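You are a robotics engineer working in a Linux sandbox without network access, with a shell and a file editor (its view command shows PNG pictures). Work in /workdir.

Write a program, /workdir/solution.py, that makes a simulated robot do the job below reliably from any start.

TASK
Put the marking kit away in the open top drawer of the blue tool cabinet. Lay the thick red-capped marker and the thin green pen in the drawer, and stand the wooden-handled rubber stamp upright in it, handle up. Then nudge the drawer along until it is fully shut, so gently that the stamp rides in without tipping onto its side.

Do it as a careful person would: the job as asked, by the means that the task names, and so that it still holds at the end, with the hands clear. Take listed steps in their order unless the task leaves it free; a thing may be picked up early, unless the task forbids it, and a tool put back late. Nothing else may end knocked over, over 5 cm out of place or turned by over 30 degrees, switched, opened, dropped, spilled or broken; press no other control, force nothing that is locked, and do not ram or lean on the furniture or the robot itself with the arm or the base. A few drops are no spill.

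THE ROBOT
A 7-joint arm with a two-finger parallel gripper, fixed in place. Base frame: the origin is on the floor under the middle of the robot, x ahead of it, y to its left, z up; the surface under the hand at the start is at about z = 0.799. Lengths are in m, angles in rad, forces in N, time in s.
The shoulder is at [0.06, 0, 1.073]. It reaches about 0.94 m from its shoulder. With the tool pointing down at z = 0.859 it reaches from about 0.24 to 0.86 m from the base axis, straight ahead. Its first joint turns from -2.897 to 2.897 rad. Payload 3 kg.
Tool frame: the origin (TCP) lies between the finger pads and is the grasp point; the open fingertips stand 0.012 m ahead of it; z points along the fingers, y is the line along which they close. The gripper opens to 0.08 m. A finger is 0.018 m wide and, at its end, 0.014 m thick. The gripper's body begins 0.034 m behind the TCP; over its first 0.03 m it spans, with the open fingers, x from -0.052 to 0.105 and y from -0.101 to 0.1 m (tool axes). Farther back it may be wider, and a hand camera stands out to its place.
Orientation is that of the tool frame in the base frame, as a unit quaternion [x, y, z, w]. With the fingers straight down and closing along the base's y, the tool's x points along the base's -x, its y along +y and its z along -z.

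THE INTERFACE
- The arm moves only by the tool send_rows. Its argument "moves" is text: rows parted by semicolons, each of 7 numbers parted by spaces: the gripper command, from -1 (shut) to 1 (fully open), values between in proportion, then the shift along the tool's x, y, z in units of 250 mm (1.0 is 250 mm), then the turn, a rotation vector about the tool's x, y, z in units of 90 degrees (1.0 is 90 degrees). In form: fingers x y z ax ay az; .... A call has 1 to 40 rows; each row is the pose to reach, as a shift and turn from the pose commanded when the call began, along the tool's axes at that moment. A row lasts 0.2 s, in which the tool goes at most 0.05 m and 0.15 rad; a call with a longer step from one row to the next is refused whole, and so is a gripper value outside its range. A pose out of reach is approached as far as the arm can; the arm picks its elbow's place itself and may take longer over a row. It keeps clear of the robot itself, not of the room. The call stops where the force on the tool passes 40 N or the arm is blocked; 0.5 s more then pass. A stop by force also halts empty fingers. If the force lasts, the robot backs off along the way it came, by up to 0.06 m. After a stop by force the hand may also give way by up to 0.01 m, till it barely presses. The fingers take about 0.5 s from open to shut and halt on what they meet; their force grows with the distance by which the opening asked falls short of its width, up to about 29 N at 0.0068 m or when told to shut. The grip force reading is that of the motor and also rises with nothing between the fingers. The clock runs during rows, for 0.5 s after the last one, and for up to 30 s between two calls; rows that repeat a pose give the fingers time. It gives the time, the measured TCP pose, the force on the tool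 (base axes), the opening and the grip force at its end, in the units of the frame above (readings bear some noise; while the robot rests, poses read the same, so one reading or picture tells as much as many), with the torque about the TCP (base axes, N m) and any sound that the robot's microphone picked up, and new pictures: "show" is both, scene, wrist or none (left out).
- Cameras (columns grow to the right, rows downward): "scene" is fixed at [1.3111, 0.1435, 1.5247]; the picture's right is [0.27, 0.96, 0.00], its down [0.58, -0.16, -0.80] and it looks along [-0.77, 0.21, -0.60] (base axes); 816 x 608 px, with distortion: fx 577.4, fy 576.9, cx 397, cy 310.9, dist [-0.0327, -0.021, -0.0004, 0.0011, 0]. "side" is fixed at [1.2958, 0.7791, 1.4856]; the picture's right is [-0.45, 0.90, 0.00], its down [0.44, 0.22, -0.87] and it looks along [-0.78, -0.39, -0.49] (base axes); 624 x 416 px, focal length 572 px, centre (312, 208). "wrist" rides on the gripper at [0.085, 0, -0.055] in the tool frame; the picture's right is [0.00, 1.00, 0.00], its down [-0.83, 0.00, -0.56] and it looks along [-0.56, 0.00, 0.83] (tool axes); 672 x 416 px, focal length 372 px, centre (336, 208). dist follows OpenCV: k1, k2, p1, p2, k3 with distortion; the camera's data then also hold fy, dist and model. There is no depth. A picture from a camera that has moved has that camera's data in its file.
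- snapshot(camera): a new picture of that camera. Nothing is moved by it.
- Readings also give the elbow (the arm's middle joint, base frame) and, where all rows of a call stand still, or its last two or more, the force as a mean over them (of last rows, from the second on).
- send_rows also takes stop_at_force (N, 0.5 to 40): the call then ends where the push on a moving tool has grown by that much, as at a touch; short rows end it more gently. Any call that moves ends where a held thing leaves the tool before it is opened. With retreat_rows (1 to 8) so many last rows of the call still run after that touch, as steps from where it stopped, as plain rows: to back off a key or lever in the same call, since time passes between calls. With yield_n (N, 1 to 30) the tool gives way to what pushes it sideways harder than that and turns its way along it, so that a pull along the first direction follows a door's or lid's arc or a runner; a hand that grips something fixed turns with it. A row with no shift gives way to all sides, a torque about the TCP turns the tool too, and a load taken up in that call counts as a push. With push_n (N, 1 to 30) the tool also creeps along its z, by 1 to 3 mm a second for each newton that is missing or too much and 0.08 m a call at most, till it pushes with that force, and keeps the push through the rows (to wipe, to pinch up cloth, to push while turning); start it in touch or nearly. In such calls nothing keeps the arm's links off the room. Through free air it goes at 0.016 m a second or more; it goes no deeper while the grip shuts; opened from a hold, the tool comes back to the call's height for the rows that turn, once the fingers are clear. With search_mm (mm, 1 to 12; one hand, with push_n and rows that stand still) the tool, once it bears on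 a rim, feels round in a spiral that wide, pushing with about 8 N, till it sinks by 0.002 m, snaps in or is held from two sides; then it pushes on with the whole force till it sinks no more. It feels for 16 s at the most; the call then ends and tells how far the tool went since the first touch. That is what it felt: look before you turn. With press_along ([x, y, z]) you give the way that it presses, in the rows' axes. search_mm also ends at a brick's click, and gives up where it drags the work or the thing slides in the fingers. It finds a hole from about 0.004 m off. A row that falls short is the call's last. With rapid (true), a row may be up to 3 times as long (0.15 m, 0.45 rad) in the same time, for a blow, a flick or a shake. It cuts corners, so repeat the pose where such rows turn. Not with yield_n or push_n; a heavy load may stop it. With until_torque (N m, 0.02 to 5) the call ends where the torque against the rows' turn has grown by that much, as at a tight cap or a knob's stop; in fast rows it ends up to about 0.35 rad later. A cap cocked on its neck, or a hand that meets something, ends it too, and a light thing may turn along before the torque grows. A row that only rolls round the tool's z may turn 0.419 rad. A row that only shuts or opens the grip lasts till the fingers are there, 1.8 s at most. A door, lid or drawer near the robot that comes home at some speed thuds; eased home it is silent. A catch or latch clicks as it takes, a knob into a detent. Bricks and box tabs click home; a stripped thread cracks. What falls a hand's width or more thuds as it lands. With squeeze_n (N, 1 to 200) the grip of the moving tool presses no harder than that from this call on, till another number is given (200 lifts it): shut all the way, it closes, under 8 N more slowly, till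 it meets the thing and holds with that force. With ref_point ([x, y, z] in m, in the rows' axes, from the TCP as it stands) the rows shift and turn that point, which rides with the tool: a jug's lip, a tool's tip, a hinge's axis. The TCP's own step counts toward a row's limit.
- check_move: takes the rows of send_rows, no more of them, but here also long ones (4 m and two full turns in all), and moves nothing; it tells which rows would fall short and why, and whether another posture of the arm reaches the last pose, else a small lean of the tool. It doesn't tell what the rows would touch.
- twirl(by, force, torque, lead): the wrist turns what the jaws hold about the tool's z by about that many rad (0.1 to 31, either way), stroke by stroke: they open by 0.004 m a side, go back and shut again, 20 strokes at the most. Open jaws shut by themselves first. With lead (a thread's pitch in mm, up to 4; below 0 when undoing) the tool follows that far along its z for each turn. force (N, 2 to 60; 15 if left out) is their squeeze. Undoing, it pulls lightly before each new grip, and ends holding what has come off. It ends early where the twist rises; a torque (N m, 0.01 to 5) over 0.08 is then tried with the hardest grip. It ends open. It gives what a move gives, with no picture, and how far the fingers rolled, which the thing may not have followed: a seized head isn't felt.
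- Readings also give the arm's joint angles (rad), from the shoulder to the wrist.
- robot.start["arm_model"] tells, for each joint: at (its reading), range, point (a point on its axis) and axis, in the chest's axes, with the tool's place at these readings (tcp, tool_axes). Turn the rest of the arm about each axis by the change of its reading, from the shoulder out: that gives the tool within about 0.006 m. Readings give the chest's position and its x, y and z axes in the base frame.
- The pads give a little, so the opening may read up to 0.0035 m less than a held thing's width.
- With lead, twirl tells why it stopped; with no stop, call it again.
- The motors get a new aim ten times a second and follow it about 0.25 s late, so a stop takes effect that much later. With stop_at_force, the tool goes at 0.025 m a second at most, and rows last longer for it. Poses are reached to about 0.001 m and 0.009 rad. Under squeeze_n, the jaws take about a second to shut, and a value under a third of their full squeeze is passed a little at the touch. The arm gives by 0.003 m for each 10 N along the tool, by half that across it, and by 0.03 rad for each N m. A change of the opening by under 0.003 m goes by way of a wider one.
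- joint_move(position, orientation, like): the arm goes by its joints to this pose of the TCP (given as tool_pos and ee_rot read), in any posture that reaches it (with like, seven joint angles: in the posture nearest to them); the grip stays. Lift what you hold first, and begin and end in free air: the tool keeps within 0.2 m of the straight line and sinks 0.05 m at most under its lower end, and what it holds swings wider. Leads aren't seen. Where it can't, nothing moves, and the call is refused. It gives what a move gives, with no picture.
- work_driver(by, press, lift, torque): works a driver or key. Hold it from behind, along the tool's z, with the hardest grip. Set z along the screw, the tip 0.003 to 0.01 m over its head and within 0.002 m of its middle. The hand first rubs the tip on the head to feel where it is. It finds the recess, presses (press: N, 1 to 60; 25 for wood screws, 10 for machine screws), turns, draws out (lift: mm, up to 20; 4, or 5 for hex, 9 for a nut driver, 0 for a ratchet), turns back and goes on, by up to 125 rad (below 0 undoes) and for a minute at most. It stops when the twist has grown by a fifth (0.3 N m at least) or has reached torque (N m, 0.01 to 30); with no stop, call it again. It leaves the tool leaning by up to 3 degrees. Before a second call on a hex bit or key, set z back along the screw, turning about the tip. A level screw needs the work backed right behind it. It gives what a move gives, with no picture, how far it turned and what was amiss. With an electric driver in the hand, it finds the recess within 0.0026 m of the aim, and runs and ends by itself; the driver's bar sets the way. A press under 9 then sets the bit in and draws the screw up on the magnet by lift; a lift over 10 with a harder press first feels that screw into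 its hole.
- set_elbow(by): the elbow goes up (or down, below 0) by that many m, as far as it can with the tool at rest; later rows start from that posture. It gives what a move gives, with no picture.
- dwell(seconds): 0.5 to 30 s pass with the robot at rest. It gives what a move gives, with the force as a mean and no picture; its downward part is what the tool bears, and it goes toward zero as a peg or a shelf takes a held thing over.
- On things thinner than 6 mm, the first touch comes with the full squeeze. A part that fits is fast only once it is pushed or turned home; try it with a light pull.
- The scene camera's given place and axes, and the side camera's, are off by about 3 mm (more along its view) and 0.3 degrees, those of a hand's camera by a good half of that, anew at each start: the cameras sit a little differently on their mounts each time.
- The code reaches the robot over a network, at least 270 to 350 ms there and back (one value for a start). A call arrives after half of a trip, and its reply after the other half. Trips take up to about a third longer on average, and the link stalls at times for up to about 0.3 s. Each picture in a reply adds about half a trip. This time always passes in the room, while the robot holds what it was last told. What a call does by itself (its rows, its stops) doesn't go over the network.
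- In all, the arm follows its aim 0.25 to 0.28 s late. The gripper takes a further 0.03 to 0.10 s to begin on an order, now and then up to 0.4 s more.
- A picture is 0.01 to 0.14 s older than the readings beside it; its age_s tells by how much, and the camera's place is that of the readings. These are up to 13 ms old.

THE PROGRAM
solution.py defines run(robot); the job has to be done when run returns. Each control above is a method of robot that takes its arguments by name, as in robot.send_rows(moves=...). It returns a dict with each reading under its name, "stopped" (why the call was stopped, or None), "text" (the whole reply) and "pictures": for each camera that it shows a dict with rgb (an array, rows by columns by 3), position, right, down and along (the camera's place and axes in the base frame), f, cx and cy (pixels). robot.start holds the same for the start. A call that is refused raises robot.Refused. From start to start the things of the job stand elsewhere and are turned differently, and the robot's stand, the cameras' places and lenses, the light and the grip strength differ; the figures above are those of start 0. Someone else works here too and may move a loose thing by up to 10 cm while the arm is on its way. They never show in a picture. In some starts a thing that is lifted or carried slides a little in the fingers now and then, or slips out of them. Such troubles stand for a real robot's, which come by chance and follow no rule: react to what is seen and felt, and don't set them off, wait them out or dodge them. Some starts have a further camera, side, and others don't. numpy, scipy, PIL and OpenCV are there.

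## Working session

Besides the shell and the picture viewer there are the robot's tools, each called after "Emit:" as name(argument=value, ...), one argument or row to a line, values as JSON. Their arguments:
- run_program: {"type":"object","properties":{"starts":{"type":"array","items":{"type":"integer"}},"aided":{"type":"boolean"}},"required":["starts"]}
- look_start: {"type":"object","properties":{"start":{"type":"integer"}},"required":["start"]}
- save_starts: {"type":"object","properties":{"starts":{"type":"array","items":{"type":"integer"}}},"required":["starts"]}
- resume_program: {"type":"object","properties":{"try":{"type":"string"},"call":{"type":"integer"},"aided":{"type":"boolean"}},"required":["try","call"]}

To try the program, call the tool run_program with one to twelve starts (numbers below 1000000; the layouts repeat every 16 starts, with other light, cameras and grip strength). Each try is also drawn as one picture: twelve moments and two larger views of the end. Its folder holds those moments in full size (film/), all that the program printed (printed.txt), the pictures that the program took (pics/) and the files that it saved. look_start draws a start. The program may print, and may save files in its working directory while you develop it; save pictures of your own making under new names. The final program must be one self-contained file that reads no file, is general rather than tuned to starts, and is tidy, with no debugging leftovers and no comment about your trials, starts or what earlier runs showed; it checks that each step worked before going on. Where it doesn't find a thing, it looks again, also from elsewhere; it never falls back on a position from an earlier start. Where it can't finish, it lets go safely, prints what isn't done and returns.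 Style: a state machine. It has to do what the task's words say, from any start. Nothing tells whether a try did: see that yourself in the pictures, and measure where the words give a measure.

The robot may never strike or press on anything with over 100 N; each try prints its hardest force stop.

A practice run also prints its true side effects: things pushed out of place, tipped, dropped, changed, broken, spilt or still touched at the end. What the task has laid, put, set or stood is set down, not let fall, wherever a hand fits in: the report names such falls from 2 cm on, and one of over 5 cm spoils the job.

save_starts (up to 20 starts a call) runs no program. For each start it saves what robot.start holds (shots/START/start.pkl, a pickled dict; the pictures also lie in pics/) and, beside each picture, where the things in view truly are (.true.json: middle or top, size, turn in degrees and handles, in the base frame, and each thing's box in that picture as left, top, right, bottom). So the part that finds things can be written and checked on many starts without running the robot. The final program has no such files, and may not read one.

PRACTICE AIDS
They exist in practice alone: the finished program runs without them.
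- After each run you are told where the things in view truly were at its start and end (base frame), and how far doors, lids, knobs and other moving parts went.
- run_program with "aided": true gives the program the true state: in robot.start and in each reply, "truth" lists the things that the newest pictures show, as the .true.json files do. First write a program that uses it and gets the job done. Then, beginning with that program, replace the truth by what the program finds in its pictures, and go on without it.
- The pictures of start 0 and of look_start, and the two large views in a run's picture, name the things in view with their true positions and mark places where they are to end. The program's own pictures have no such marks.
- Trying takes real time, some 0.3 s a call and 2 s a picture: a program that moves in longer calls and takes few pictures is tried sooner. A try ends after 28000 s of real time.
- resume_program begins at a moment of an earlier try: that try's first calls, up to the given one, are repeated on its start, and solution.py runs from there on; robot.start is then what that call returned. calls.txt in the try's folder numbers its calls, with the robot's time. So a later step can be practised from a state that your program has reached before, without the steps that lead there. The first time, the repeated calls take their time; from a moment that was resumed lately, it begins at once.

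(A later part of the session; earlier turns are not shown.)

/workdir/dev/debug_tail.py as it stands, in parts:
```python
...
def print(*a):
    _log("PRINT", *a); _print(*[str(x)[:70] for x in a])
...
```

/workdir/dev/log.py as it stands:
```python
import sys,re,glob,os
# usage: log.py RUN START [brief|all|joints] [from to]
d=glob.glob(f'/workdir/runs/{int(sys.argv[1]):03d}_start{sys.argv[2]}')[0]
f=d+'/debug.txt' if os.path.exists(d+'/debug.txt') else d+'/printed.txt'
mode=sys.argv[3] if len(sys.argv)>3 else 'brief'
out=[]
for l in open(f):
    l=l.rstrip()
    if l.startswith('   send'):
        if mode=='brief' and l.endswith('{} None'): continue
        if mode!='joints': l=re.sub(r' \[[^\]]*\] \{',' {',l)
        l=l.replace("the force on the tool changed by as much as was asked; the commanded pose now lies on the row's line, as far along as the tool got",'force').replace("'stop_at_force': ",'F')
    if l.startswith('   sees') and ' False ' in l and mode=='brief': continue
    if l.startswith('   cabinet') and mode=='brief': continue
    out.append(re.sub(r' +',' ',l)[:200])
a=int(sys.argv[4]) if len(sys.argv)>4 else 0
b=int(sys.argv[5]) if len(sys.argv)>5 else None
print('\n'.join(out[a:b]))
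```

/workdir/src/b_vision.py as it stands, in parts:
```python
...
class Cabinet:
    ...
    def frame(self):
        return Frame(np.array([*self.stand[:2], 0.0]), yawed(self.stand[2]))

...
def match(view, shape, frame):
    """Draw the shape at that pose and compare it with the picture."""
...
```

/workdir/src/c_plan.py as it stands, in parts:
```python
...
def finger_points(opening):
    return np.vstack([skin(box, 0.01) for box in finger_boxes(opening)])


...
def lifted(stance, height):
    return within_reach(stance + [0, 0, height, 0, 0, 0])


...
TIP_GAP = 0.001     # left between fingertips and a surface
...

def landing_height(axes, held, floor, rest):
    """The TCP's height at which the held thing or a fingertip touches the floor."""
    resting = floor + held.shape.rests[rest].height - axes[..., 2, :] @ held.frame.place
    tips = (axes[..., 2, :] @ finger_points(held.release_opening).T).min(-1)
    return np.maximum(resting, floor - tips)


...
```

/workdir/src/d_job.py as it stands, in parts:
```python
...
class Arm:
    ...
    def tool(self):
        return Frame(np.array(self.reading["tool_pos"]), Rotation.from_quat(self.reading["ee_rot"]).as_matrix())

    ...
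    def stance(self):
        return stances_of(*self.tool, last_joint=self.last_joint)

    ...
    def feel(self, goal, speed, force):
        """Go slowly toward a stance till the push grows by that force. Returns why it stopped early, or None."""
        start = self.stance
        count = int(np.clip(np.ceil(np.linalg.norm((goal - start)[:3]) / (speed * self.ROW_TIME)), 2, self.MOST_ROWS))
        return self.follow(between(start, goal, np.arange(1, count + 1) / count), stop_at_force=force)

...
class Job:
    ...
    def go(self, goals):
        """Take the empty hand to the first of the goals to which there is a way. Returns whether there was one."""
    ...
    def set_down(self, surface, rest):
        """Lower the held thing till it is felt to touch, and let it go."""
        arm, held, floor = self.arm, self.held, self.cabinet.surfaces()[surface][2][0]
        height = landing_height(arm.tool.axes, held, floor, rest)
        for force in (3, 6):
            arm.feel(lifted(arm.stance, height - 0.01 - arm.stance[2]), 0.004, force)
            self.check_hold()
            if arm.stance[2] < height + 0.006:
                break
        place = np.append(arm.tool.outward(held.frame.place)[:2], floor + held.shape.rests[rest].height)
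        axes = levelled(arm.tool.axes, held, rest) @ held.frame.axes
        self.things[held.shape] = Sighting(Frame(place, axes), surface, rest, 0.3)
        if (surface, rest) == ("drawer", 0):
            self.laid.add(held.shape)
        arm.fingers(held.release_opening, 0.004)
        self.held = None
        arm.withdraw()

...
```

Emit:
run_program(
  starts=[3008,3009,3010,3011,3012,3013,3014,3015,3016,3017,3018,3019],
)

```text
start 3008: the program ran to its end; ended at 227 s after 89 calls; force stops 0; side effects: none; picture: runs/018_start3008/film.png
truly, at the start (base frame, m): marker pen middle [0.431, 0.718, 0.969], turned -65.0 degrees; top tool cabinet drawer inside top [0.55, 0.299, 0.799], turned 0.0 degrees; pen middle [0.275, 0.706, 0.965], turned -102.0 degrees; rubber stamp middle [0.434, 0.602, 0.999], turned -72.0 degrees; top tool cabinet drawer middle [0.55, 0.199, 0.841], slid to 0.36 (shut 0.0, open 0.375)
truly, at the end (base frame, m): marker pen middle [0.694, 0.655, 0.808], turned -90.0 degrees; pen middle [0.398, 0.685, 0.804], turned -90.0 degrees; rubber stamp middle [0.548, 0.627, 0.838], turned -91.0 degrees; top tool cabinet drawer middle [0.55, 0.559, 0.841], slid to -0.0 (shut 0.0, open 0.375); lab beaker middle [0.73, 0.56, 1.007], turned 90.0 degrees; polishing cloth middle [0.581, 0.67, 0.961]; measuring jug middle [0.76, 0.75, 1.032], turned 90.0 degrees; second tool cabinet drawer middle [0.55, 0.559, 0.694], slid to 0.0 (shut 0.0, open 0.375)
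truly, parts that move: top tool cabinet drawer slides from 0 (shut) to 375 (open) mm: 360 at the start, -0 to 360 on the way, -0 at the end; second tool cabinet drawer slides from 0 (shut) to 375 (open) mm: 0 at the start, 0 to 0 on the way, 0 at the end; third tool cabinet drawer slides from 0 (shut) to 375 (open) mm: 0 at the start, 0 to 0 on the way, 0 at the end
The kit is put away and the drawer is shut.

start 3009: the program ran to its end; ended at 236 s after 92 calls; force stops 1, the hardest at 40 N; side effects: none; picture: runs/018_start3009/film.png
truly, at the start (base frame, m): marker pen middle [0.809, -0.41, 0.969], turned 158.0 degrees; top tool cabinet drawer inside top [0.299, -0.55, 0.799], turned -90.0 degrees; pen middle [0.576, -0.382, 0.965], turned 109.0 degrees; rubber stamp middle [0.657, -0.442, 0.999], turned -119.0 degrees; top tool cabinet drawer middle [0.199, -0.55, 0.841], slid to 0.36 (shut 0.0, open 0.375); parts bin middle [0.64, 0.28, 1.293], turned -90.0 degrees
truly, at the end (base frame, m): marker pen middle [0.687, -0.7, 0.808], turned -179.0 degrees; pen middle [0.687, -0.398, 0.804], turned -180.0 degrees; rubber stamp middle [0.627, -0.55, 0.838], turned 179.0 degrees; top tool cabinet drawer middle [0.559, -0.55, 0.841], slid to -0.0 (shut 0.0, open 0.375); polishing cloth middle [0.67, -0.581, 0.961]; lab beaker middle [0.592, -0.78, 1.007], turned 0.0 degrees; measuring jug middle [0.75, -0.76, 1.032], turned 0.0 degrees; second tool cabinet drawer middle [0.559, -0.55, 0.694], slid to 0.0 (shut 0.0, open 0.375)
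truly, parts that move: top tool cabinet drawer slides from 0 (shut) to 375 (open) mm: 360 at the start, -0 to 360 on the way, -0 at the end; third tool cabinet drawer slides from 0 (shut) to 375 (open) mm: 0 at the start, 0 to 0 on the way, 0 at the end; second tool cabinet drawer slides from 0 (shut) to 375 (open) mm: 0 at the start, 0 to 0 on the way, 0 at the end
The kit is put away and the drawer is shut.

start 3010: the program ran to its end; ended at 260 s after 102 calls; force stops 0; side effects: none; picture: runs/018_start3010/film.png
truly, at the start (base frame, m): marker pen middle [0.292, 0.614, 0.969], turned -105.0 degrees; top tool cabinet drawer inside top [0.4, 0.349, 0.799], turned 0.0 degrees; pen middle [0.093, 0.627, 0.965], turned -84.0 degrees; rubber stamp middle [0.29, 0.846, 0.999], turned -91.0 degrees; top tool cabinet drawer middle [0.4, 0.249, 0.841], slid to 0.36 (shut 0.0, open 0.375)
truly, at the end (base frame, m): marker pen middle [0.548, 0.677, 0.808], turned -90.0 degrees; pen middle [0.248, 0.765, 0.804], turned -90.0 degrees; rubber stamp middle [0.402, 0.706, 0.838], turned -75.0 degrees; top tool cabinet drawer middle [0.4, 0.609, 0.841], slid to -0.0 (shut 0.0, open 0.375); polishing cloth middle [0.43, 0.72, 0.961]; lab beaker middle [0.63, 0.654, 1.007], turned 90.0 degrees; measuring jug middle [0.61, 0.8, 1.032], turned 90.0 degrees; second tool cabinet drawer middle [0.4, 0.609, 0.694], slid to 0.0 (shut 0.0, open 0.375)
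truly, parts that move: top tool cabinet drawer slides from 0 (shut) to 375 (open) mm: 360 at the start, -0 to 360 on the way, -0 at the end; second tool cabinet drawer slides from 0 (shut) to 375 (open) mm: 0 at the start, 0 to 0 on the way, 0 at the end; third tool cabinet drawer slides from 0 (shut) to 375 (open) mm: 0 at the start, 0 to 0 on the way, 0 at the end
The kit is put away and the drawer is shut.

start 3011: the program ran to its end; ended at 229 s after 89 calls; force stops 0; side effects: none; picture: runs/018_start3011/film.png
truly, at the start (base frame, m): marker pen middle [0.407, 0.686, 0.969], turned -11.0 degrees; top tool cabinet drawer inside top [0.55, 0.399, 0.799], turned 0.0 degrees; pen middle [0.28, 0.619, 0.965], turned 96.0 degrees; rubber stamp middle [0.273, 0.718, 0.999], turned 180.0 degrees; top tool cabinet drawer middle [0.55, 0.299, 0.841], slid to 0.36 (shut 0.0, open 0.375)
truly, at the end (base frame, m): marker pen middle [0.4, 0.728, 0.808], turned -90.0 degrees; pen middle [0.701, 0.726, 0.804], turned 90.0 degrees; rubber stamp middle [0.549, 0.727, 0.838], turned -90.0 degrees; top tool cabinet drawer middle [0.55, 0.659, 0.841], slid to -0.0 (shut 0.0, open 0.375); lab beaker middle [0.726, 0.661, 1.007], turned 90.0 degrees; polishing cloth middle [0.58, 0.77, 0.961]; measuring jug middle [0.76, 0.85, 1.032], turned 90.0 degrees; second tool cabinet drawer middle [0.55, 0.659, 0.694], slid to 0.0 (shut 0.0, open 0.375)
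truly, parts that move: top tool cabinet drawer slides from 0 (shut) to 375 (open) mm: 360 at the start, -0 to 360 on the way, -0 at the end; second tool cabinet drawer slides from 0 (shut) to 375 (open) mm: 0 at the start, 0 to 0 on the way, 0 at the end; third tool cabinet drawer slides from 0 (shut) to 375 (open) mm: 0 at the start, 0 to 0 on the way, 0 at the end
The kit is put away and the drawer is shut.

start 3012: the program ran to its end; ended at 228 s after 90 calls; force stops 0; side effects: none; picture: runs/018_start3012/film.png
truly, at the start (base frame, m): marker pen middle [0.745, 0.213, 0.969], turned -119.0 degrees; top tool cabinet drawer inside top [0.53, -0.177, 0.799], turned -45.0 degrees; pen middle [0.624, 0.152, 0.965], turned -67.0 degrees; rubber stamp middle [0.537, 0.239, 0.999], turned 56.0 degrees; top tool cabinet drawer middle [0.459, -0.248, 0.841], slid to 0.36 (shut 0.0, open 0.375)
truly, at the end (base frame, m): marker pen middle [0.863, -0.051, 0.808], turned -136.0 degrees; pen middle [0.8, 0.013, 0.804], turned -135.0 degrees; rubber stamp middle [0.74, 0.075, 0.838], turned 43.0 degrees; top tool cabinet drawer middle [0.713, 0.006, 0.841], slid to -0.0 (shut 0.0, open 0.375); polishing cloth middle [0.813, 0.063, 0.961]; lab beaker middle [0.903, -0.129, 1.007], turned 45.0 degrees; measuring jug middle [0.997, -0.007, 1.032], turned 45.0 degrees; second tool cabinet drawer middle [0.713, 0.006, 0.694], slid to 0.0 (shut 0.0, open 0.375)
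truly, parts that move: top tool cabinet drawer slides from 0 (shut) to 375 (open) mm: 360 at the start, -0 to 360 on the way, -0 at the end; second tool cabinet drawer slides from 0 (shut) to 375 (open) mm: 0 at the start, 0 to 0 on the way, 0 at the end; third tool cabinet drawer slides from 0 (shut) to 375 (open) mm: 0 at the start, 0 to 0 on the way, 0 at the end
The kit is put away and the drawer is shut.

start 3013: the program ran to its end; ended at 245 s after 94 calls; force stops 0; side effects: none; picture: runs/018_start3013/film.png
truly, at the start (base frame, m): marker pen middle [0.784, 0.445, 0.969], turned 36.0 degrees; top tool cabinet drawer inside top [0.636, 0.141, 0.799], turned -45.0 degrees; pen middle [0.69, 0.563, 0.965], turned -117.0 degrees; rubber stamp middle [0.692, 0.386, 0.999], turned -35.0 degrees; top tool cabinet drawer middle [0.565, 0.07, 0.841], slid to 0.36 (shut 0.0, open 0.375)
truly, at the end (base frame, m): marker pen middle [0.765, 0.481, 0.808], turned -136.0 degrees; pen middle [1.013, 0.308, 0.804], turned -121.0 degrees; rubber stamp middle [0.871, 0.378, 0.838], turned -137.0 degrees; top tool cabinet drawer middle [0.82, 0.324, 0.841], slid to -0.0 (shut 0.0, open 0.375); polishing cloth middle [0.92, 0.381, 0.961]; lab beaker middle [1.025, 0.121, 1.007], turned 45.0 degrees; measuring jug middle [1.103, 0.311, 1.032], turned 45.0 degrees; second tool cabinet drawer middle [0.82, 0.324, 0.694], slid to 0.0 (shut 0.0, open 0.375)
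truly, parts that move: top tool cabinet drawer slides from 0 (shut) to 375 (open) mm: 360 at the start, -0 to 360 on the way, -0 at the end; second tool cabinet drawer slides from 0 (shut) to 375 (open) mm: 0 at the start, 0 to 0 on the way, 0 at the end; third tool cabinet drawer slides from 0 (shut) to 375 (open) mm: 0 at the start, 0 to 0 on the way, 0 at the end
The kit is put away and the drawer is shut.

start 3014: the program ran to its end; ended at 573 s after 189 calls; force stops 0; side effects: none; picture: runs/018_start3014/film.png
truly, at the start (base frame, m): marker pen middle [0.197, 0.64, 0.969], turned -72.0 degrees; top tool cabinet drawer inside top [0.45, 0.399, 0.799], turned 0.0 degrees; pen middle [0.177, 0.814, 0.965], turned -92.0 degrees; rubber stamp middle [0.238, 0.871, 0.999], turned -177.0 degrees; top tool cabinet drawer middle [0.45, 0.299, 0.841], slid to 0.36 (shut 0.0, open 0.375)
truly, at the end (base frame, m): marker pen middle [0.603, 0.726, 0.808], turned -90.0 degrees; pen middle [0.301, 0.787, 0.804], turned -90.0 degrees; rubber stamp middle [0.507, 0.62, 0.838], turned 135.0 degrees; top tool cabinet drawer middle [0.45, 0.659, 0.841], slid to -0.0 (shut 0.0, open 0.375); lab beaker middle [0.618, 0.66, 1.007], turned 90.0 degrees; polishing cloth middle [0.48, 0.77, 0.961]; measuring jug middle [0.66, 0.85, 1.032], turned 90.0 degrees; second tool cabinet drawer middle [0.45, 0.659, 0.694], slid to 0.0 (shut 0.0, open 0.375)
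truly, parts that move: top tool cabinet drawer slides from 0 (shut) to 375 (open) mm: 360 at the start, -0 to 360 on the way, -0 at the end; second tool cabinet drawer slides from 0 (shut) to 375 (open) mm: 0 at the start, 0 to 0 on the way, 0 at the end; third tool cabinet drawer slides from 0 (shut) to 375 (open) mm: 0 at the start, 0 to 0 on the way, 0 at the end
carry: the move was stopped in row 19: the held thing left the tool; t
carry: the move was stopped in row 11: the held thing left the tool; t
The kit is put away and the drawer is shut.

start 3015: the program ran to its end; ended at 265 s after 101 calls; force stops 0; side effects: none; picture: runs/018_start3015/film.png
truly, at the start (base frame, m): marker pen middle [0.778, -0.269, 0.969], turned -76.0 degrees; top tool cabinet drawer inside top [0.349, -0.5, 0.799], turned -90.0 degrees; pen middle [0.584, -0.237, 0.965], turned -2.0 degrees; rubber stamp middle [0.898, -0.222, 0.999], turned -109.0 degrees; top tool cabinet drawer middle [0.249, -0.5, 0.841], slid to 0.36 (shut 0.0, open 0.375)
truly, at the end (base frame, m): marker pen middle [0.648, -0.65, 0.808], turned -120.0 degrees; pen middle [0.738, -0.354, 0.804], turned 0.0 degrees; rubber stamp middle [0.674, -0.499, 0.838], turned 0.0 degrees; top tool cabinet drawer middle [0.609, -0.5, 0.841], slid to -0.0 (shut 0.0, open 0.375); lab beaker middle [0.64, -0.73, 1.007], turned 0.0 degrees; polishing cloth middle [0.72, -0.531, 0.961]; second tool cabinet drawer middle [0.609, -0.5, 0.694], slid to 0.0 (shut 0.0, open 0.375)
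truly, parts that move: top tool cabinet drawer slides from 0 (shut) to 375 (open) mm: 360 at the start, -0 to 360 on the way, -0 at the end; second tool cabinet drawer slides from 0 (shut) to 375 (open) mm: 0 at the start, 0 to 0 on the way, 0 at the end
The kit is put away and the drawer is shut.

start 3016: the program ran to its end; ended at 248 s after 106 calls; force stops 0; side effects: none; picture: runs/018_start3016/film.png
truly, at the start (base frame, m): marker pen middle [0.346, 0.604, 0.969], turned -163.0 degrees; top tool cabinet drawer inside top [0.5, 0.249, 0.799], turned 0.0 degrees; pen middle [0.252, 0.551, 0.965], turned 94.0 degrees; rubber stamp middle [0.323, 0.785, 0.999], turned -2.0 degrees; top tool cabinet drawer middle [0.5, 0.149, 0.841], slid to 0.36 (shut 0.0, open 0.375)
truly, at the end (base frame, m): marker pen middle [0.65, 0.58, 0.808], turned -90.0 degrees; pen middle [0.564, 0.58, 0.803], turned 90.0 degrees; rubber stamp middle [0.473, 0.579, 0.838], turned 90.0 degrees; top tool cabinet drawer middle [0.5, 0.509, 0.841], slid to -0.0 (shut 0.0, open 0.375); polishing cloth middle [0.531, 0.62, 0.961]; lab beaker middle [0.73, 0.535, 1.007], turned 90.0 degrees; measuring jug middle [0.71, 0.7, 1.032], turned 90.0 degrees; second tool cabinet drawer middle [0.5, 0.509, 0.694], slid to 0.0 (shut 0.0, open 0.375)
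truly, parts that move: top tool cabinet drawer slides from 0 (shut) to 375 (open) mm: 360 at the start, -0 to 360 on the way, -0 at the end; second tool cabinet drawer slides from 0 (shut) to 375 (open) mm: 0 at the start, 0 to 0 on the way, 0 at the end; third tool cabinet drawer slides from 0 (shut) to 375 (open) mm: 0 at the start, 0 to 0 on the way, 0 at the end
grip: the pen is not where it was
The kit is put away and the drawer is shut.

start 3017: the program ran to its end; ended at 284 s after 105 calls; force stops 0; side effects: none; picture: runs/018_start3017/film.png
truly, at the start (base frame, m): marker pen middle [0.284, 0.753, 0.969], turned -84.0 degrees; top tool cabinet drawer inside top [0.4, 0.349, 0.799], turned 0.0 degrees; pen middle [0.334, 0.518, 0.965], turned -165.0 degrees; rubber stamp middle [0.247, 0.894, 0.999], turned -36.0 degrees; top tool cabinet drawer middle [0.4, 0.249, 0.841], slid to 0.36 (shut 0.0, open 0.375)
truly, at the end (base frame, m): marker pen middle [0.55, 0.737, 0.808], turned -90.0 degrees; pen middle [0.254, 0.711, 0.804], turned -90.0 degrees; rubber stamp middle [0.401, 0.68, 0.838], turned 91.0 degrees; top tool cabinet drawer middle [0.4, 0.609, 0.841], slid to -0.0 (shut 0.0, open 0.375); polishing cloth middle [0.43, 0.72, 0.961]; lab beaker middle [0.691, 0.61, 1.007], turned 90.0 degrees; measuring jug middle [0.61, 0.8, 1.032], turned 90.0 degrees; second tool cabinet drawer middle [0.4, 0.609, 0.694], slid to 0.0 (shut 0.0, open 0.375)
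truly, parts that move: top tool cabinet drawer slides from 0 (shut) to 375 (open) mm: 360 at the start, -0 to 360 on the way, -0 at the end; second tool cabinet drawer slides from 0 (shut) to 375 (open) mm: 0 at the start, 0 to 0 on the way, 0 at the end; third tool cabinet drawer slides from 0 (shut) to 375 (open) mm: 0 at the start, 0 to 0 on the way, 0 at the end
grip: the pen is not where it was
The kit is put away and the drawer is shut.

start 3018: the program ran to its end; ended at 225 s after 87 calls; force stops 0; side effects: none; picture: runs/018_start3018/film.png
truly, at the start (base frame, m): marker pen middle [0.52, 0.566, 0.969], turned 2.0 degrees; top tool cabinet drawer inside top [0.65, 0.199, 0.799], turned 0.0 degrees; pen middle [0.38, 0.434, 0.965], turned -125.0 degrees; rubber stamp middle [0.494, 0.711, 0.999], turned -149.0 degrees; top tool cabinet drawer middle [0.65, 0.099, 0.841], slid to 0.36 (shut 0.0, open 0.375)
truly, at the end (base frame, m): marker pen middle [0.801, 0.535, 0.808], turned 90.0 degrees; pen middle [0.497, 0.597, 0.804], turned -90.0 degrees; rubber stamp middle [0.646, 0.532, 0.838], turned -90.0 degrees; top tool cabinet drawer middle [0.65, 0.459, 0.841], slid to -0.0 (shut 0.0, open 0.375); polishing cloth middle [0.68, 0.57, 0.961]; lab beaker middle [0.926, 0.461, 1.007], turned 90.0 degrees; measuring jug middle [0.86, 0.65, 1.032], turned 90.0 degrees; second tool cabinet drawer middle [0.65, 0.459, 0.694], slid to 0.0 (shut 0.0, open 0.375)
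truly, parts that move: top tool cabinet drawer slides from 0 (shut) to 375 (open) mm: 360 at the start, -0 to 360 on the way, -0 at the end; second tool cabinet drawer slides from 0 (shut) to 375 (open) mm: 0 at the start, 0 to 0 on the way, 0 at the end; third tool cabinet drawer slides from 0 (shut) to 375 (open) mm: 0 at the start, 0 to 0 on the way, 0 at the end
The kit is put away and the drawer is shut.

start 3019: the program ran to its end; ended at 272 s after 117 calls; force stops 0; side effects: none; picture: runs/018_start3019/film.png
truly, at the start (base frame, m): marker pen middle [0.629, 0.385, 0.969], turned 57.0 degrees; top tool cabinet drawer inside top [0.636, 0.07, 0.799], turned -45.0 degrees; pen middle [0.624, 0.467, 0.965], turned 59.0 degrees; rubber stamp middle [0.816, 0.402, 0.999], turned 143.0 degrees; top tool cabinet drawer middle [0.565, -0.001, 0.841], slid to 0.36 (shut 0.0, open 0.375)
truly, at the end (base frame, m): marker pen middle [0.976, 0.194, 0.808], turned 45.0 degrees; pen middle [0.761, 0.408, 0.804], turned -165.0 degrees; rubber stamp middle [0.868, 0.302, 0.838], turned 45.0 degrees; top tool cabinet drawer middle [0.819, 0.254, 0.841], slid to -0.0 (shut 0.0, open 0.375); lab beaker middle [0.953, 0.122, 1.007], turned 45.0 degrees; polishing cloth middle [0.919, 0.311, 0.961]; measuring jug middle [1.103, 0.24, 1.032], turned 45.0 degrees; second tool cabinet drawer middle [0.819, 0.254, 0.694], slid to 0.0 (shut 0.0, open 0.375)
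truly, parts that move: top tool cabinet drawer slides from 0 (shut) to 375 (open) mm: 360 at the start, -0 to 360 on the way, -0 at the end; third tool cabinet drawer slides from 0 (shut) to 375 (open) mm: 0 at the start, 0 to 0 on the way, 0 at the end; second tool cabinet drawer slides from 0 (shut) to 375 (open) mm: 0 at the start, 0 to 0 on the way, 0 at the end
grip: the pen is not where it was
The kit is put away and the drawer is shut.
```

```bash
cd /workdir && python3 dev/log.py 18 3009 all | cut -c1-230 | grep -n -i -B8 -A4 "40 N\|force on\|passed\|blocked" | head -80; grep -n -i "stop" runs/018_start3009/calls.txt | head -30
```

```text
75- send #41 98.4 7 [0.5752, -0.3839, 0.9723] [0.6, 0.5, -0.2] 0.0088 41.2 {} None
76- send #42 100.3 5 [0.5753, -0.3848, 0.9974] [0.5, -0.3, -0.6] 0.0088 41.2 {} None
77-CARRY #42 pen>drawer0
78- send #43 101.7 2 [0.5756, -0.3838, 1.015] [0.1, -0.1, 0.3] 0.0088 41.2 {} None
79- send #44 106.8 21 [0.3294, -0.3999, 1.0144] [1.3, 0.6, -0.8] 0.0088 41.3 {} None
80- send #45 109.8 11 [0.328, -0.3996, 0.8332] [-0.1, -0.6, -0.4] 0.0088 40.7 {} None
81-SET_DOWN #45 pen>drawer0
82- send #46 116.5 40 [0.3287, -0.3993, 0.811] [0.8, -0.5, 0.2] 0.0088 40.9 {F3} stopped in row 29: force
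83: send #47 118.1 5 [0.3285, -0.3989, 0.812] [0.0, -0.1, 0.1] 0.0189 0.0 {} stopped in row 3: the force on the tool passed its limit at 40 N (the readings are from after the stop); the commanded pose is
84- send #48 120.4 7 [0.3291, -0.3988, 0.8559] [0.2, -0.1, -0.4] 0.0279 0.0 {} None
85- send #49 122.5 6 [0.329, -0.399, 0.9163] [0.3, 0.3, -0.1] 0.0279 0.1 {} None
86- send #50 124.4 3 [0.3291, -0.3991, 0.9161] [-0.2, -0.2, 0.0] 0.0797 0.1 {} None
87- sees marker False drawer 0 [ 0.3287 -0.7013 0.808 ] 180 0.17 [0. 0.]
```

```bash
cd /workdir && python3 dev/log.py 18 3014 brief | cut -c1-200 | sed -n 30,200p
```

```text
 send #38 89.1 10 [0.1788, 0.8089, 0.9831] [0.8, 0.5, -0.6] 0.0317 0.0 {F5} None
 sees pen True top 0 [0.1792 0.8155 0.965 ] -92 0.13 [0.77 1. ]
 send #40 93.8 15 [0.1799, 0.811, 0.9744] [0.1, -0.2, 0.9] 0.0317 0.1 {F3} stopped in row 15: force
CARRY #42 pen>drawer0
 send #44 103.8 23 [0.2203, 0.627, 1.0138] [0.7, -0.1, 0.5] 0.0 24.3 {} stopped in row 19: the held thing left the tool; the commanded pose is now the measured one
PRINT carry: the move was stopped in row 19: the held thing left the tool; the commanded pose is now the measured one
RECOVER #44
 sees pen True top 0 [0.2061 0.6912 0.965 ] -48 0.25 [0.91 1. ]
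 sees stamp True top 0 [0.2392 0.87 1.024 ] 3 0.22 [0.9 0.64]
CHOOSE #50
APPROACH #50 pen>drawer0
 sees pen True top 0 [0.207 0.6894 0.965 ] -48 0.19 [0.92 1. ]
CHOOSE #53
GRIP #53 pen>drawer0
 grip [ 0.207 0.689 0.973 2.299 -0. 0. ] 0.032 [0. 0. 0.008]
 sees pen True top 0 [0.2064 0.6901 0.965 ] -48 0.15 [0.91 1. ]
 send #58 127.6 10 [0.2075, 0.6903, 0.9799] [0.9, -0.3, 0.0] 0.032 0.1 {F5} None
 sees pen True top 0 [0.2057 0.6909 0.965 ] -48 0.13 [0.89 0.93]
 send #60 132.0 13 [0.207, 0.6886, 0.9722] [0.3, 1.2, 0.5] 0.032 0.0 {F3} stopped in row 13: force
CARRY #62 pen>drawer0
SET_DOWN #65 pen>drawer0
 send #66 151.5 38 [0.3023, 0.4266, 0.8111] [-0.3, -0.1, 0.1] 0.0087 30.6 {F3} stopped in row 27: force
 sees pen True drawer 0 [0.3038 0.4272 0.804 ] -90 0.2 [0.93 1. ]
CHOOSE #71
APPROACH #71 stamp>drawer0
 sees stamp True top 0 [0.2361 0.8718 1.024 ] 3 0.2 [1. 1.]
CHOOSE #77
GRIP #77 stamp>drawer0
 grip [ 0.237 0.874 1.022 4.423 -0. 0.698] 0.066 [-0. 0. -0.003]
 sees stamp True top 0 [0.2361 0.8718 1.024 ] 3 0.16 [1. 1.]
 send #83 186.6 10 [0.2358, 0.8691, 1.0266] [0.5, 0.0, -0.3] 0.0657 0.1 {F5} None
 sees stamp True top 0 [0.236 0.8723 1.024 ] 3 0.14 [0.98 1. ]
 send #85 190.2 9 [0.2362, 0.873, 1.022] [0.0, 0.2, 0.3] 0.0657 0.0 {F3} None
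CARRY #87 stamp>drawer0
 send #90 207.8 11 [0.4532, 0.3675, 0.8813] [0.4, 0.1, 0.4] 0.0 21.6 {} stopped in row 11: the held thing left the tool; the commanded pose is now the measured one
PRINT carry: the move was stopped in row 11: the held thing left the tool; the commanded pose is now the measured one
RECOVER #90
 sees marker True drawer 0 [0.6057 0.366 0.808 ] -90 0.31 [0.95 1. ]
 sees stamp True drawer 2 [0.3999 0.2445 0.8125] 62 0.28 [0.92 1. ]
CHOOSE #96
 cpu do_choose 27.4
APPROACH #96 stamp>drawer2
 sees stamp True drawer 2 [0.3964 0.2453 0.8125] 61 0.19 [0.9 1. ]
CHOOSE #101
 cpu do_choose 29.0
 cpu do_approach 29.9
GRIP #101 stamp>drawer2
 grip [ 0.418 0.283 0.845 4.204 -0.182 -0.145] 0.052 [-0.038 -0.007 0.038]
 sees stamp True drawer 2 [0.3977 0.2457 0.8125] 62 0.15 [0.89 1. ]
 send #107 296.5 10 [0.4173, 0.2844, 0.8528] [0.3, 0.1, 0.1] 0.0521 0.1 {F5} None
 sees stamp True drawer 2 [0.3963 0.2442 0.8125] 61 0.13 [0.86 1. ]
 send #109 300.2 10 [0.4173, 0.2835, 0.8459] [0.2, 0.6, 0.0] 0.0521 0.1 {F3} None
CARRY #111 stamp>drawer2
SET_DOWN #115 stamp>drawer2
 send #116 328.5 38 [0.5018, 0.337, 0.8465] [-0.8, -0.3, -0.8] 0.0293 30.3 {F3} stopped in row 27: force
 sees marker True drawer 0 [0.6047 0.364 0.808 ] -90 0.26 [0.94 1. ]
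 sees stamp True drawer 2 [0.5276 0.37 0.8125] -135 0.2 [0.9 1. ]
CHOOSE #121
 cpu do_choose 28.2
APPROACH #121 stamp>drawer2
 sees marker True drawer 0 [0.6047 0.364 0.808 ] -90 0.2 [0.93 1. ]
 sees stamp True drawer 2 [0.5283 0.3722 0.8125] -135 0.15 [0.87 1. ]
CHOOSE #126
 cpu do_choose 29.1
 cpu do_approach 30.3
GRIP #126 stamp>drawer2
 grip [ 0.528 0.372 0.813 0.793 -0. 0.145] 0.048 [ 0. -0. 0.001]
 sees marker True drawer 0 [0.6047 0.364 0.808 ] -90 0.2 [0.94 0.69]
 sees stamp True drawer 2 [0.5277 0.3714 0.8125] -134 0.11 [0.85 1. ]
 send #132 414.5 10 [0.5298, 0.3735, 0.8199] [0.5, -0.2, 0.0] 0.0474 0.0 {F5} None
 sees stamp True drawer 2 [0.5277 0.3714 0.8125] -134 0.11 [0.83 0.8 ]
 send #134 418.0 9 [0.5277, 0.3715, 0.8132] [-0.9, 0.4, 0.7] 0.0474 0.0 {F3} None
CARRY #136 stamp>drawer2
SET_DOWN #139 stamp>drawer2
 send #140 433.8 38 [0.5326, 0.3667, 0.8131] [0.0, -0.2, 0.4] 0.0257 30.2 {F3} stopped in row 28: force
 sees marker True drawer 0 [0.6047 0.364 0.808 ] -90 0.21 [0.92 1. ]
 sees stamp True drawer 2 [0.5338 0.3653 0.8125] -137 0.17 [0.88 1. ]
CHOOSE #145
APPROACH #145 stamp>drawer0
 sees pen True drawer 0 [0.3038 0.4272 0.804 ] -90 0.2 [0.86 0.7 ]
CHOOSE #151
GRIP #151 stamp>drawer0
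 grip [ 0.535 0.366 0.815 3.9 -0. -0.524] 0.054 [-0. 0. 0.003]
 send #158 475.1 10 [0.5377, 0.3694, 0.8213] [0.1, -0.2, -0.1] 0.0535 0.0 {F5} None
 send #160 478.7 10 [0.5361, 0.3663, 0.8152] [0.2, -1.2, -0.2] 0.0535 0.1 {F3} None
CARRY #162 stamp>drawer0
SET_DOWN #166 stamp>drawer0
 held fit None [0.96 0.38]
 send #168 507.8 36 [0.4806, 0.2785, 0.8661] [-0.3, -0.3, -0.2] 0.0255 30.9 {F3} stopped in row 24: force
 sees stamp True drawer 0 [0.5084 0.2597 0.863 ] 135 0.23 [0.99 1. ]
CHOOSE #173
INSPECT #173
 sees marker True drawer 0 [0.6067 0.364 0.808 ] -90 0.53 [0.96 1. ]
 sees pen True drawer 0 [0.3038 0.4242 0.804 ] -90 0.51 [0.98 1. ]
 sees stamp True drawer 0 [0.5077 0.2576 0.863 ] 135 0.51 [0.97 1. ]
NUDGE #176
 send #180 534.9 set_elbow [0.4539, 0.099, 0.9217] [-0.4, -0.3, 0.6] 0.0002 24.3 {'by': 0.1147467594881042} None
 send #181 541.6 29 [0.4544, 0.1436, 0.9212] [-0.6, -4.4, -0.8] 0.0002 24.5 {F10} None
 send #182 555.2 40 [0.4536, 0.464, 0.9218] [1.2, -4.6, 0.5] 0.0002 24.1 {F10} None
 send #183 561.5 34 [0.4526, 0.491, 0.9229] [-0.2, -0.9, -0.4] 0.0002 24.3 {F10} stopped in row 27: force heard: click
CONFIRM #185
 confirm felt 0.0 seen 0.001999999999999613
PRINT The kit is put away and the drawer is shut.
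```

```bash
cd /workdir && grep -l "passed its limit" runs/*/debug.txt; for f in $(grep -l "passed its limit" runs/*/debug.txt); do echo "== $f"; grep -B3 -A2 "passed its limit" $f | cut -c1-260; done; grep -h "stopped in row 3: the force" -r runs/018_start3009/ | head -3; ls runs/018_start3009; sed -n 44,50p runs/018_start3009/calls.txt | cut -c1-300
```

```text
runs/007_start22/debug.txt
runs/012_start205/debug.txt
runs/018_start3009/debug.txt
== runs/007_start22/debug.txt
   sees pen False drawer 0 [0.3004 0.3949 0.804 ] -90 0.43 [0. 0.] 
   sees stamp True drawer 1 [0.3712 0.2703 0.8125] -15 0.1 [0.87 1.  ] 
   cabinet [0.4526 0.5369 0.0007] None 1262
   send #153 319.9 10 [0.3611, 0.3285, 0.8136] [0.8, -0.3, 0.3] 0.0428 0.0 [1.089, 0.264, -0.257, 2.545, -1.18, 0.349, -0.915] {'stop_at_force': 3} stopped in row 10: the force on the tool passed its limit at 40 N (the readings are from after the stop); the co
   send #154 322.7 9 [0.3613, 0.3285, 0.8136] [0.3, 0.2, -0.1] 0.0167 32.7 [1.089, 0.264, -0.257, 2.545, -1.18, 0.349, -0.913] {} None
   send #155 324.6 5 [0.3614, 0.328, 0.8389] [0.0, -0.4, -0.7] 0.0167 33.3 [1.075, 0.18, -0.234, 2.576, -1.098, 0.391, -1.009] {} None
== runs/012_start205/debug.txt
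   send #56 116.4 18 [0.2962, -0.4008, 1.0154] [0.3, -0.4, 0.3] 0.009 30.1 [-0.572, -0.195, -0.457, 2.423, -0.113, 0.897, -0.948] {} None
   send #57 119.6 11 [0.2965, -0.3993, 0.8313] [0.8, -0.4, 0.3] 0.009 30.3 [-0.595, 0.255, -0.401, 2.513, 0.244, 0.401, -1.208] {} None
SET_DOWN #57 pen>drawer0
   send #58 124.2 30 [0.2969, -0.399, 0.8113] [-0.6, 0.8, 0.0] 0.009 30.3 [-0.625, 0.314, -0.358, 2.501, 0.302, 0.36, -1.248] {'stop_at_force': 3} stopped in row 19: the force on the tool passed its limit at 40 N (the readings are from after the stop); the com
   send #59 126.1 5 [0.297, -0.3991, 0.8112] [0.7, -0.8, 0.3] 0.0276 0.1 [-0.625, 0.314, -0.358, 2.501, 0.304, 0.358, -1.25] {} None
   send #60 128.5 7 [0.2972, -0.3983, 0.8562] [0.6, -0.4, -0.5] 0.0276 0.1 [-0.567, 0.18, -0.442, 2.522, 0.166, 0.459, -1.148] {} None
== runs/018_start3009/debug.txt
   send #45 109.8 11 [0.328, -0.3996, 0.8332] [-0.1, -0.6, -0.4] 0.0088 40.7 [-0.456, 0.298, -0.48, 2.452, 0.321, 0.443, -1.21] {} None
SET_DOWN #45 pen>drawer0
   send #46 116.5 40 [0.3287, -0.3993, 0.811] [0.8, -0.5, 0.2] 0.0088 40.9 [-0.496, 0.361, -0.428, 2.438, 0.386, 0.398, -1.257] {'stop_at_force': 3} stopped in row 29: the force on the tool changed by as much as was asked; the commanded pose now lies on the ro
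   send #47 118.1 5 [0.3285, -0.3989, 0.812] [0.0, -0.1, 0.1] 0.0189 0.0 [-0.494, 0.358, -0.428, 2.44, 0.382, 0.4, -1.258] {} stopped in row 3: the force on the tool passed its limit at 40 N (the readings are from after the stop); the commanded pose is now the
   send #48 120.4 7 [0.3291, -0.3988, 0.8559] [0.2, -0.1, -0.4] 0.0279 0.0 [-0.429, 0.234, -0.517, 2.459, 0.246, 0.49, -1.159] {} None
   send #49 122.5 6 [0.329, -0.399, 0.9163] [0.3, 0.3, -0.1] 0.0279 0.1 [-0.391, 0.066, -0.583, 2.454, 0.061, 0.635, -1.026] {} None
   send #47 118.1 5 [0.3285, -0.3989, 0.812] [0.0, -0.1, 0.1] 0.0189 0.0 [-0.494, 0.358, -0.428, 2.44, 0.382, 0.4, -1.258] {} stopped in row 3: the force on the tool passed its limit at 40 N (the readings are from after the stop); the commanded pose is now the measured one
calls.txt
debug.txt
film
film.png
pics
printed.txt
solution.py
44 106.8 s send_rows
45 109.8 s send_rows
46 116.5 s send_rows
47 118.1 s send_rows
48 120.4 s send_rows
49 122.5 s send_rows
50 124.4 s send_rows
```

```bash
cd /workdir && python3 - <<'E'
def sub(f, a, b):
    p=f'/workdir/src/{f}.py'; s=open(p).read()
    assert s.count(a)==1,(f,a,s.count(a))
    open(p,'w').write(s.replace(a,b))
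sub('c_plan','''def landing_height(axes, held, floor, rest):
    """The TCP's height at which the held thing or a fingertip touches the floor."""
    resting = floor + held.shape.rests[rest].height - axes[..., 2, :] @ held.frame.place
    tips = (axes[..., 2, :] @ finger_points(held.release_opening).T).min(-1)
    return np.maximum(resting, floor - tips)
''','''def lowest_height(axes, held, floor):
    """The TCP's height at which the fingertips can just be opened without scraping the floor."""
    return floor + 2 * TIP_GAP - (axes[..., 2, :] @ finger_points(held.release_opening).T).min(-1)


def landing_height(axes, held, floor, rest):
    """The TCP's height at which the held thing is down."""
    resting = floor + held.shape.rests[rest].height - axes[..., 2, :] @ held.frame.place
    return np.maximum(resting, lowest_height(axes, held, floor))
''')
sub('d_job','''        """Lower the held thing till it is felt to touch, and let it go."""
''','''        """Lower the held thing till it is felt to touch or the fingertips are down, and let it go."""
''')
sub('d_job','''        for force in (3, 6):
            arm.feel(lifted(arm.stance, height - 0.01 - arm.stance[2]), 0.004, force)
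''','''        lowest = max(height - 0.01, lowest_height(arm.tool.axes, held, floor))
        for force in (3, 6):
            arm.feel(lifted(arm.stance, lowest - arm.stance[2]), 0.004, force)
''')
E
python3 - <<'E'
import glob,re,collections
c=collections.Counter(); n=0; carries=collections.Counter()
for f in sorted(glob.glob('/workdir/runs/*/debug.txt')):
    run=int(f.split('/')[-2][:3])
    if run not in (10,11,12,13,17,18) : continue
    L=open(f).read().split('\n'); n+=1
    cur=None
    for i,l in enumerate(L):
        m=re.match(r'CARRY #\d+ (\w+)>',l)
        if m: cur=m.group(1); carries[cur]+=1
        if l.startswith('PRINT') and ('left the tool' in l or 'no longer' in l):
            for l2 in L[i:]:
                m=re.match(r'\s+sees '+cur+r' True (\w+) (\d)',l2)
                if m: c[cur,m.group(1),m.group(2)]+=1; break
            else: c[cur,'?']+=1
print(n,carries)
for k,v in sorted(c.items()): print(k,v)
E
cat dev/mc.py | head -120; cat dev/tail_drop.py
```

```text
54 Counter({'stamp': 97, 'pen': 63, 'marker': 57})
('marker', 'drawer', '0') 2
('marker', 'top', '0') 1
('pen', 'drawer', '0') 6
('pen', 'top', '0') 3
('stamp', 'drawer', '0') 4
('stamp', 'drawer', '1') 9
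('stamp', 'drawer', '2') 1
('stamp', 'top', '0') 2
('stamp', 'top', '1') 6
('stamp', 'top', '2') 1
# usage: mc.py MODE seed count   (MODE: plain|moved|fallen|fallen2|fallentop|rodfall)
import sys,time,types; sys.path.insert(0,'/workdir/dev')
from lib import load, cabframe
exec(''.join(open(f'/workdir/src/{n}.py').read() for n in ['a_head','b_vision','c_plan','d_job']))
np.set_printoptions(precision=2,suppress=True,linewidth=200)
N={'marker':'marker pen','pen':'pen','stamp':'rubber stamp'}
@functools.lru_cache(None)
def layout(i):
    s,T=load(i); o,R=cabframe(T); o=o+R@[0,.139,0]
    c=Cabinet(o[0],o[1],np.arctan2(R[1,0],R[0,0])); c.opening=.36
    c.add_cloth(View(s['pictures']['scene']))
    things={sh:Sighting(Frame(np.array([*T[N[sh.name]]['centre'][:2],TOP_Z+sh.rests[0][1]]),yawed(np.radians(T[N[sh.name]]['yaw']))),'top',0,0.25) for sh in KIT}
    st=stances_of(np.array(s['tool_pos']),Rotation.from_quat(s['ee_rot']).as_matrix(),s['joint angles'][6])
    return c,things,st
def job_for(i):
    c,things,st=layout(i)
    j=Job(types.SimpleNamespace(start={'pictures':{}})); j.cabinet=c; j.things=dict(things); j.arm=types.SimpleNamespace(stance=st); return j
def valid(j,sh,seen,m=0.001):
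    r=j.room.without(sh); r.walls=r.walls[:-1]; P=seen.frame.outward(sh.skin)
    a=j.cabinet.surfaces()[seen.surface]; L=j.cabinet.frame.inward(P)
    inside=(L[:,0]>a[0][0]).all() and (L[:,0]<a[0][1]).all() and (L[:,1]>a[1][0]).all() and (L[:,1]<a[1][1]).all()
    return inside and r.distance(P).min()>m-0.002 and r.from_cloth(P).min()>0.008
def play(j,upto=KIT):
    trace=[]
    for _ in range(8):
        todo=[s for s in j.order if s in upto and not j.is_stowed(s)]
        if not todo: return True,trace
        mv=next(filter(None,j.moves(todo[0])),None)
        if mv is None: return False,trace+['FAIL '+todo[0].name]
        if mv.shape is not todo[0]: j.order.sort(key=lambda s: s is not todo[0])
        g=mv.grip; r=carry_route(j.room.without(mv.shape),g.held,lifted(g.stance,.025),mv.destination); l=r[-1]-[0,0,.02,0,0,0]
        fr=frame_of(l).carrying(g.held.frame); d=mv.destination
        j.things[mv.shape]=Sighting(fr,d.surface,d.rest,.25); j.laid.discard(mv.shape)
        if (d.surface,d.rest)==('drawer',0): j.laid.add(mv.shape)
        j.arm.stance=lifted(backed(l,.045),.06)
        trace.append(f"{mv.shape.name[0]}>{d.surface[0]}{d.rest}({np.degrees(g.stance[5]):.0f},{np.degrees(l[5]):.0f} @{j.cabinet.frame.inward(fr.place)[:2]} h{r[1][2]:.2f})")
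    return False,trace+['LOOP']
def scenario(mode,k):
    rng=np.random.default_rng(k); i=k%16; j=job_for(i); sh=None
    if mode=='moved':
        sh=KIT[rng.integers(3)]; base=j.things[sh]
        while True:
            a=rng.uniform(0,6.283); d=rng.uniform(.04,.1)
            seen=base._replace(frame=Frame(base.frame.place+[d*np.cos(a),d*np.sin(a),0],yawed(rng.normal(0,.1))@base.frame.axes))
            if valid(j,sh,seen,0.003): break
    elif mode!='plain':
        sh=STAMP if mode!='rodfall' else KIT[rng.integers(2)]
        play(j,KIT[:KIT.index(sh)]); rest={'under':1,'fallen':1,'fallen2':2,'fallentop':1,'rodfall':0,'stands':0}[mode]; surf='top' if mode=='fallentop' else 'drawer'
        while True:
            p=[rng.uniform(-.22,.1),rng.uniform(-.07,.05),DRAWER_Z] if mode=='under' else [rng.uniform(-.3,.3),rng.uniform(-.34,.05),DRAWER_Z] if surf=='drawer' else [rng.uniform(-.33,0),rng.uniform(0,.4),TOP_Z]
            seen=Sighting(Frame(j.cabinet.frame.outward(p)+sh.rests[rest][1]*UP,yawed(rng.uniform(0,6.283))@sh.rests[rest][0]),surf,rest,.25)
            if valid(j,sh,seen): break
    if sh: j.things[sh]=seen
    return j,sh
if __name__=='__main__':
    mode,seed,count=sys.argv[1],int(sys.argv[2]),int(sys.argv[3]); good=0; verbose=len(sys.argv)>4
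    for k in range(seed,seed+count):
        j,sh=scenario(mode,k); info=''
        if sh:
            f=j.things[sh].frame; v=j.cabinet.frame.axes.T@f.axes[:,2 if j.things[sh].rest else 0]
            info=f"{sh.name} {j.cabinet.frame.inward(f.place)[:2]} dir {np.degrees(np.arctan2(v[1],v[0])):.0f} r{np.linalg.norm(f.place[:2]-SHOULDER[:2]):.2f}"
        t=time.time(); ok,tr=play(j); good+=ok
        if verbose or not ok: print(k,info,' '.join(tr),f'{time.time()-t:.0f}s',flush=True)
    print(mode,good,'of',count)


# ---- DEV ONLY: let the stamp fall once, to practise standing it up
_set_down = Job.do_set_down
def _drop(self):
    if self.held.shape is STAMP and self.move.destination.surface == "drawer" and self.may_try("devdrop", 1):
        rng = np.random.default_rng(int(abs(self.arm.robot.start["tool_pos"][0]) * 1e4))
        for _ in range(300):
            p = self.cabinet.frame.outward([rng.uniform(-.22, .22), rng.uniform(-.26, -.09), 0.93])
            g = self.arm.stance.copy(); g[:3] = p; g[3] += rng.uniform(-1, 1); g[5] += rng.choice([-1, 1]) * rng.uniform(.7, .95)
            if strain(g[None])[0] < 1 and self.room.spare(g[None], .06, self.held, False)[0] > .01:
                r = self.room.route(self.arm.stance, g, self.held.width, self.held)
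                if r:
                    for s in r: self.arm.glide(s)
                    self.arm.fingers(.06)
                    raise Setback("DEV DROP")
    return _set_down(self)
Job.do_set_down = _drop
```

```bash
cd /workdir && (OMP_NUM_THREADS=1 timeout 560 python3 dev/mc.py fallen2 0 8 v > /tmp/a.txt & OMP_NUM_THREADS=1 timeout 560 python3 dev/mc.py fallen2 8 8 v > /tmp/b.txt; wait); cut -c1-260 /tmp/a.txt /tmp/b.txt
```

```text
0 stamp [ 0.08 -0.23] dir 15 r0.61 s>d2(25,25 @[ 0.08 -0.17] h0.90) s>d0(-30,83 @[-0.09 -0.26] h0.96) 32s
1 stamp [0.01 0.03] dir 142 r0.69 FAIL stamp 6s
2 stamp [-0.14 -0.22] dir -67 r0.33 FAIL stamp 114s
3 stamp [-0.25 -0.25] dir -72 r0.38 FAIL stamp 112s
4 stamp [ 0.27 -0.14] dir 36 r0.75 FAIL stamp 107s
5 stamp [ 0.18 -0.02] dir -129 r0.79 s>d2(-25,-25 @[ 0.08 -0.17] h0.85) s>d0(-30,83 @[ 0.03 -0.26] h0.93) 26s
6 stamp [ 0.02 -0.21] dir 133 r0.53 FAIL stamp 122s
7 stamp [0.08 0.01] dir 9 r0.72 FAIL stamp 5s
fallen2 2 of 8
8 stamp [ 0.17 -0.  ] dir 141 r0.73 FAIL stamp 5s
9 stamp [ 0.22 -0.23] dir -143 r0.62 s>d2(-8,-8 @[ 0.08 -0.17] h0.93) s>d0(-30,83 @[ 0.03 -0.26] h0.93) 32s
10 stamp [ 0.27 -0.26] dir -62 r0.87 FAIL stamp 1s
11 stamp [-0.22 -0.15] dir -98 r0.47 FAIL stamp 115s
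12 stamp [-0.15  0.03] dir 113 r0.55 FAIL stamp 5s
13 stamp [ 0.22 -0.01] dir 22 r0.85 FAIL stamp 2s
14 stamp [ 0.2 -0.2] dir -107 r0.79 s>d2(-8,-8 @[ 0.08 -0.17] h0.90) s>d0(-30,83 @[ 0.03 -0.26] h0.93) 29s
15 stamp [ 0.12 -0.02] dir 124 r0.78 m>t0(0,0 @[-0.22  0.08] h1.01) s>d2(-8,-8 @[ 0.08 -0.17] h0.96) s>d0(-30,83 @[ 0.03 -0.26] h0.93) m>d0(-8,-8 @[ 0.15 -0.17] h1.01) 64s
fallen2 3 of 8
```

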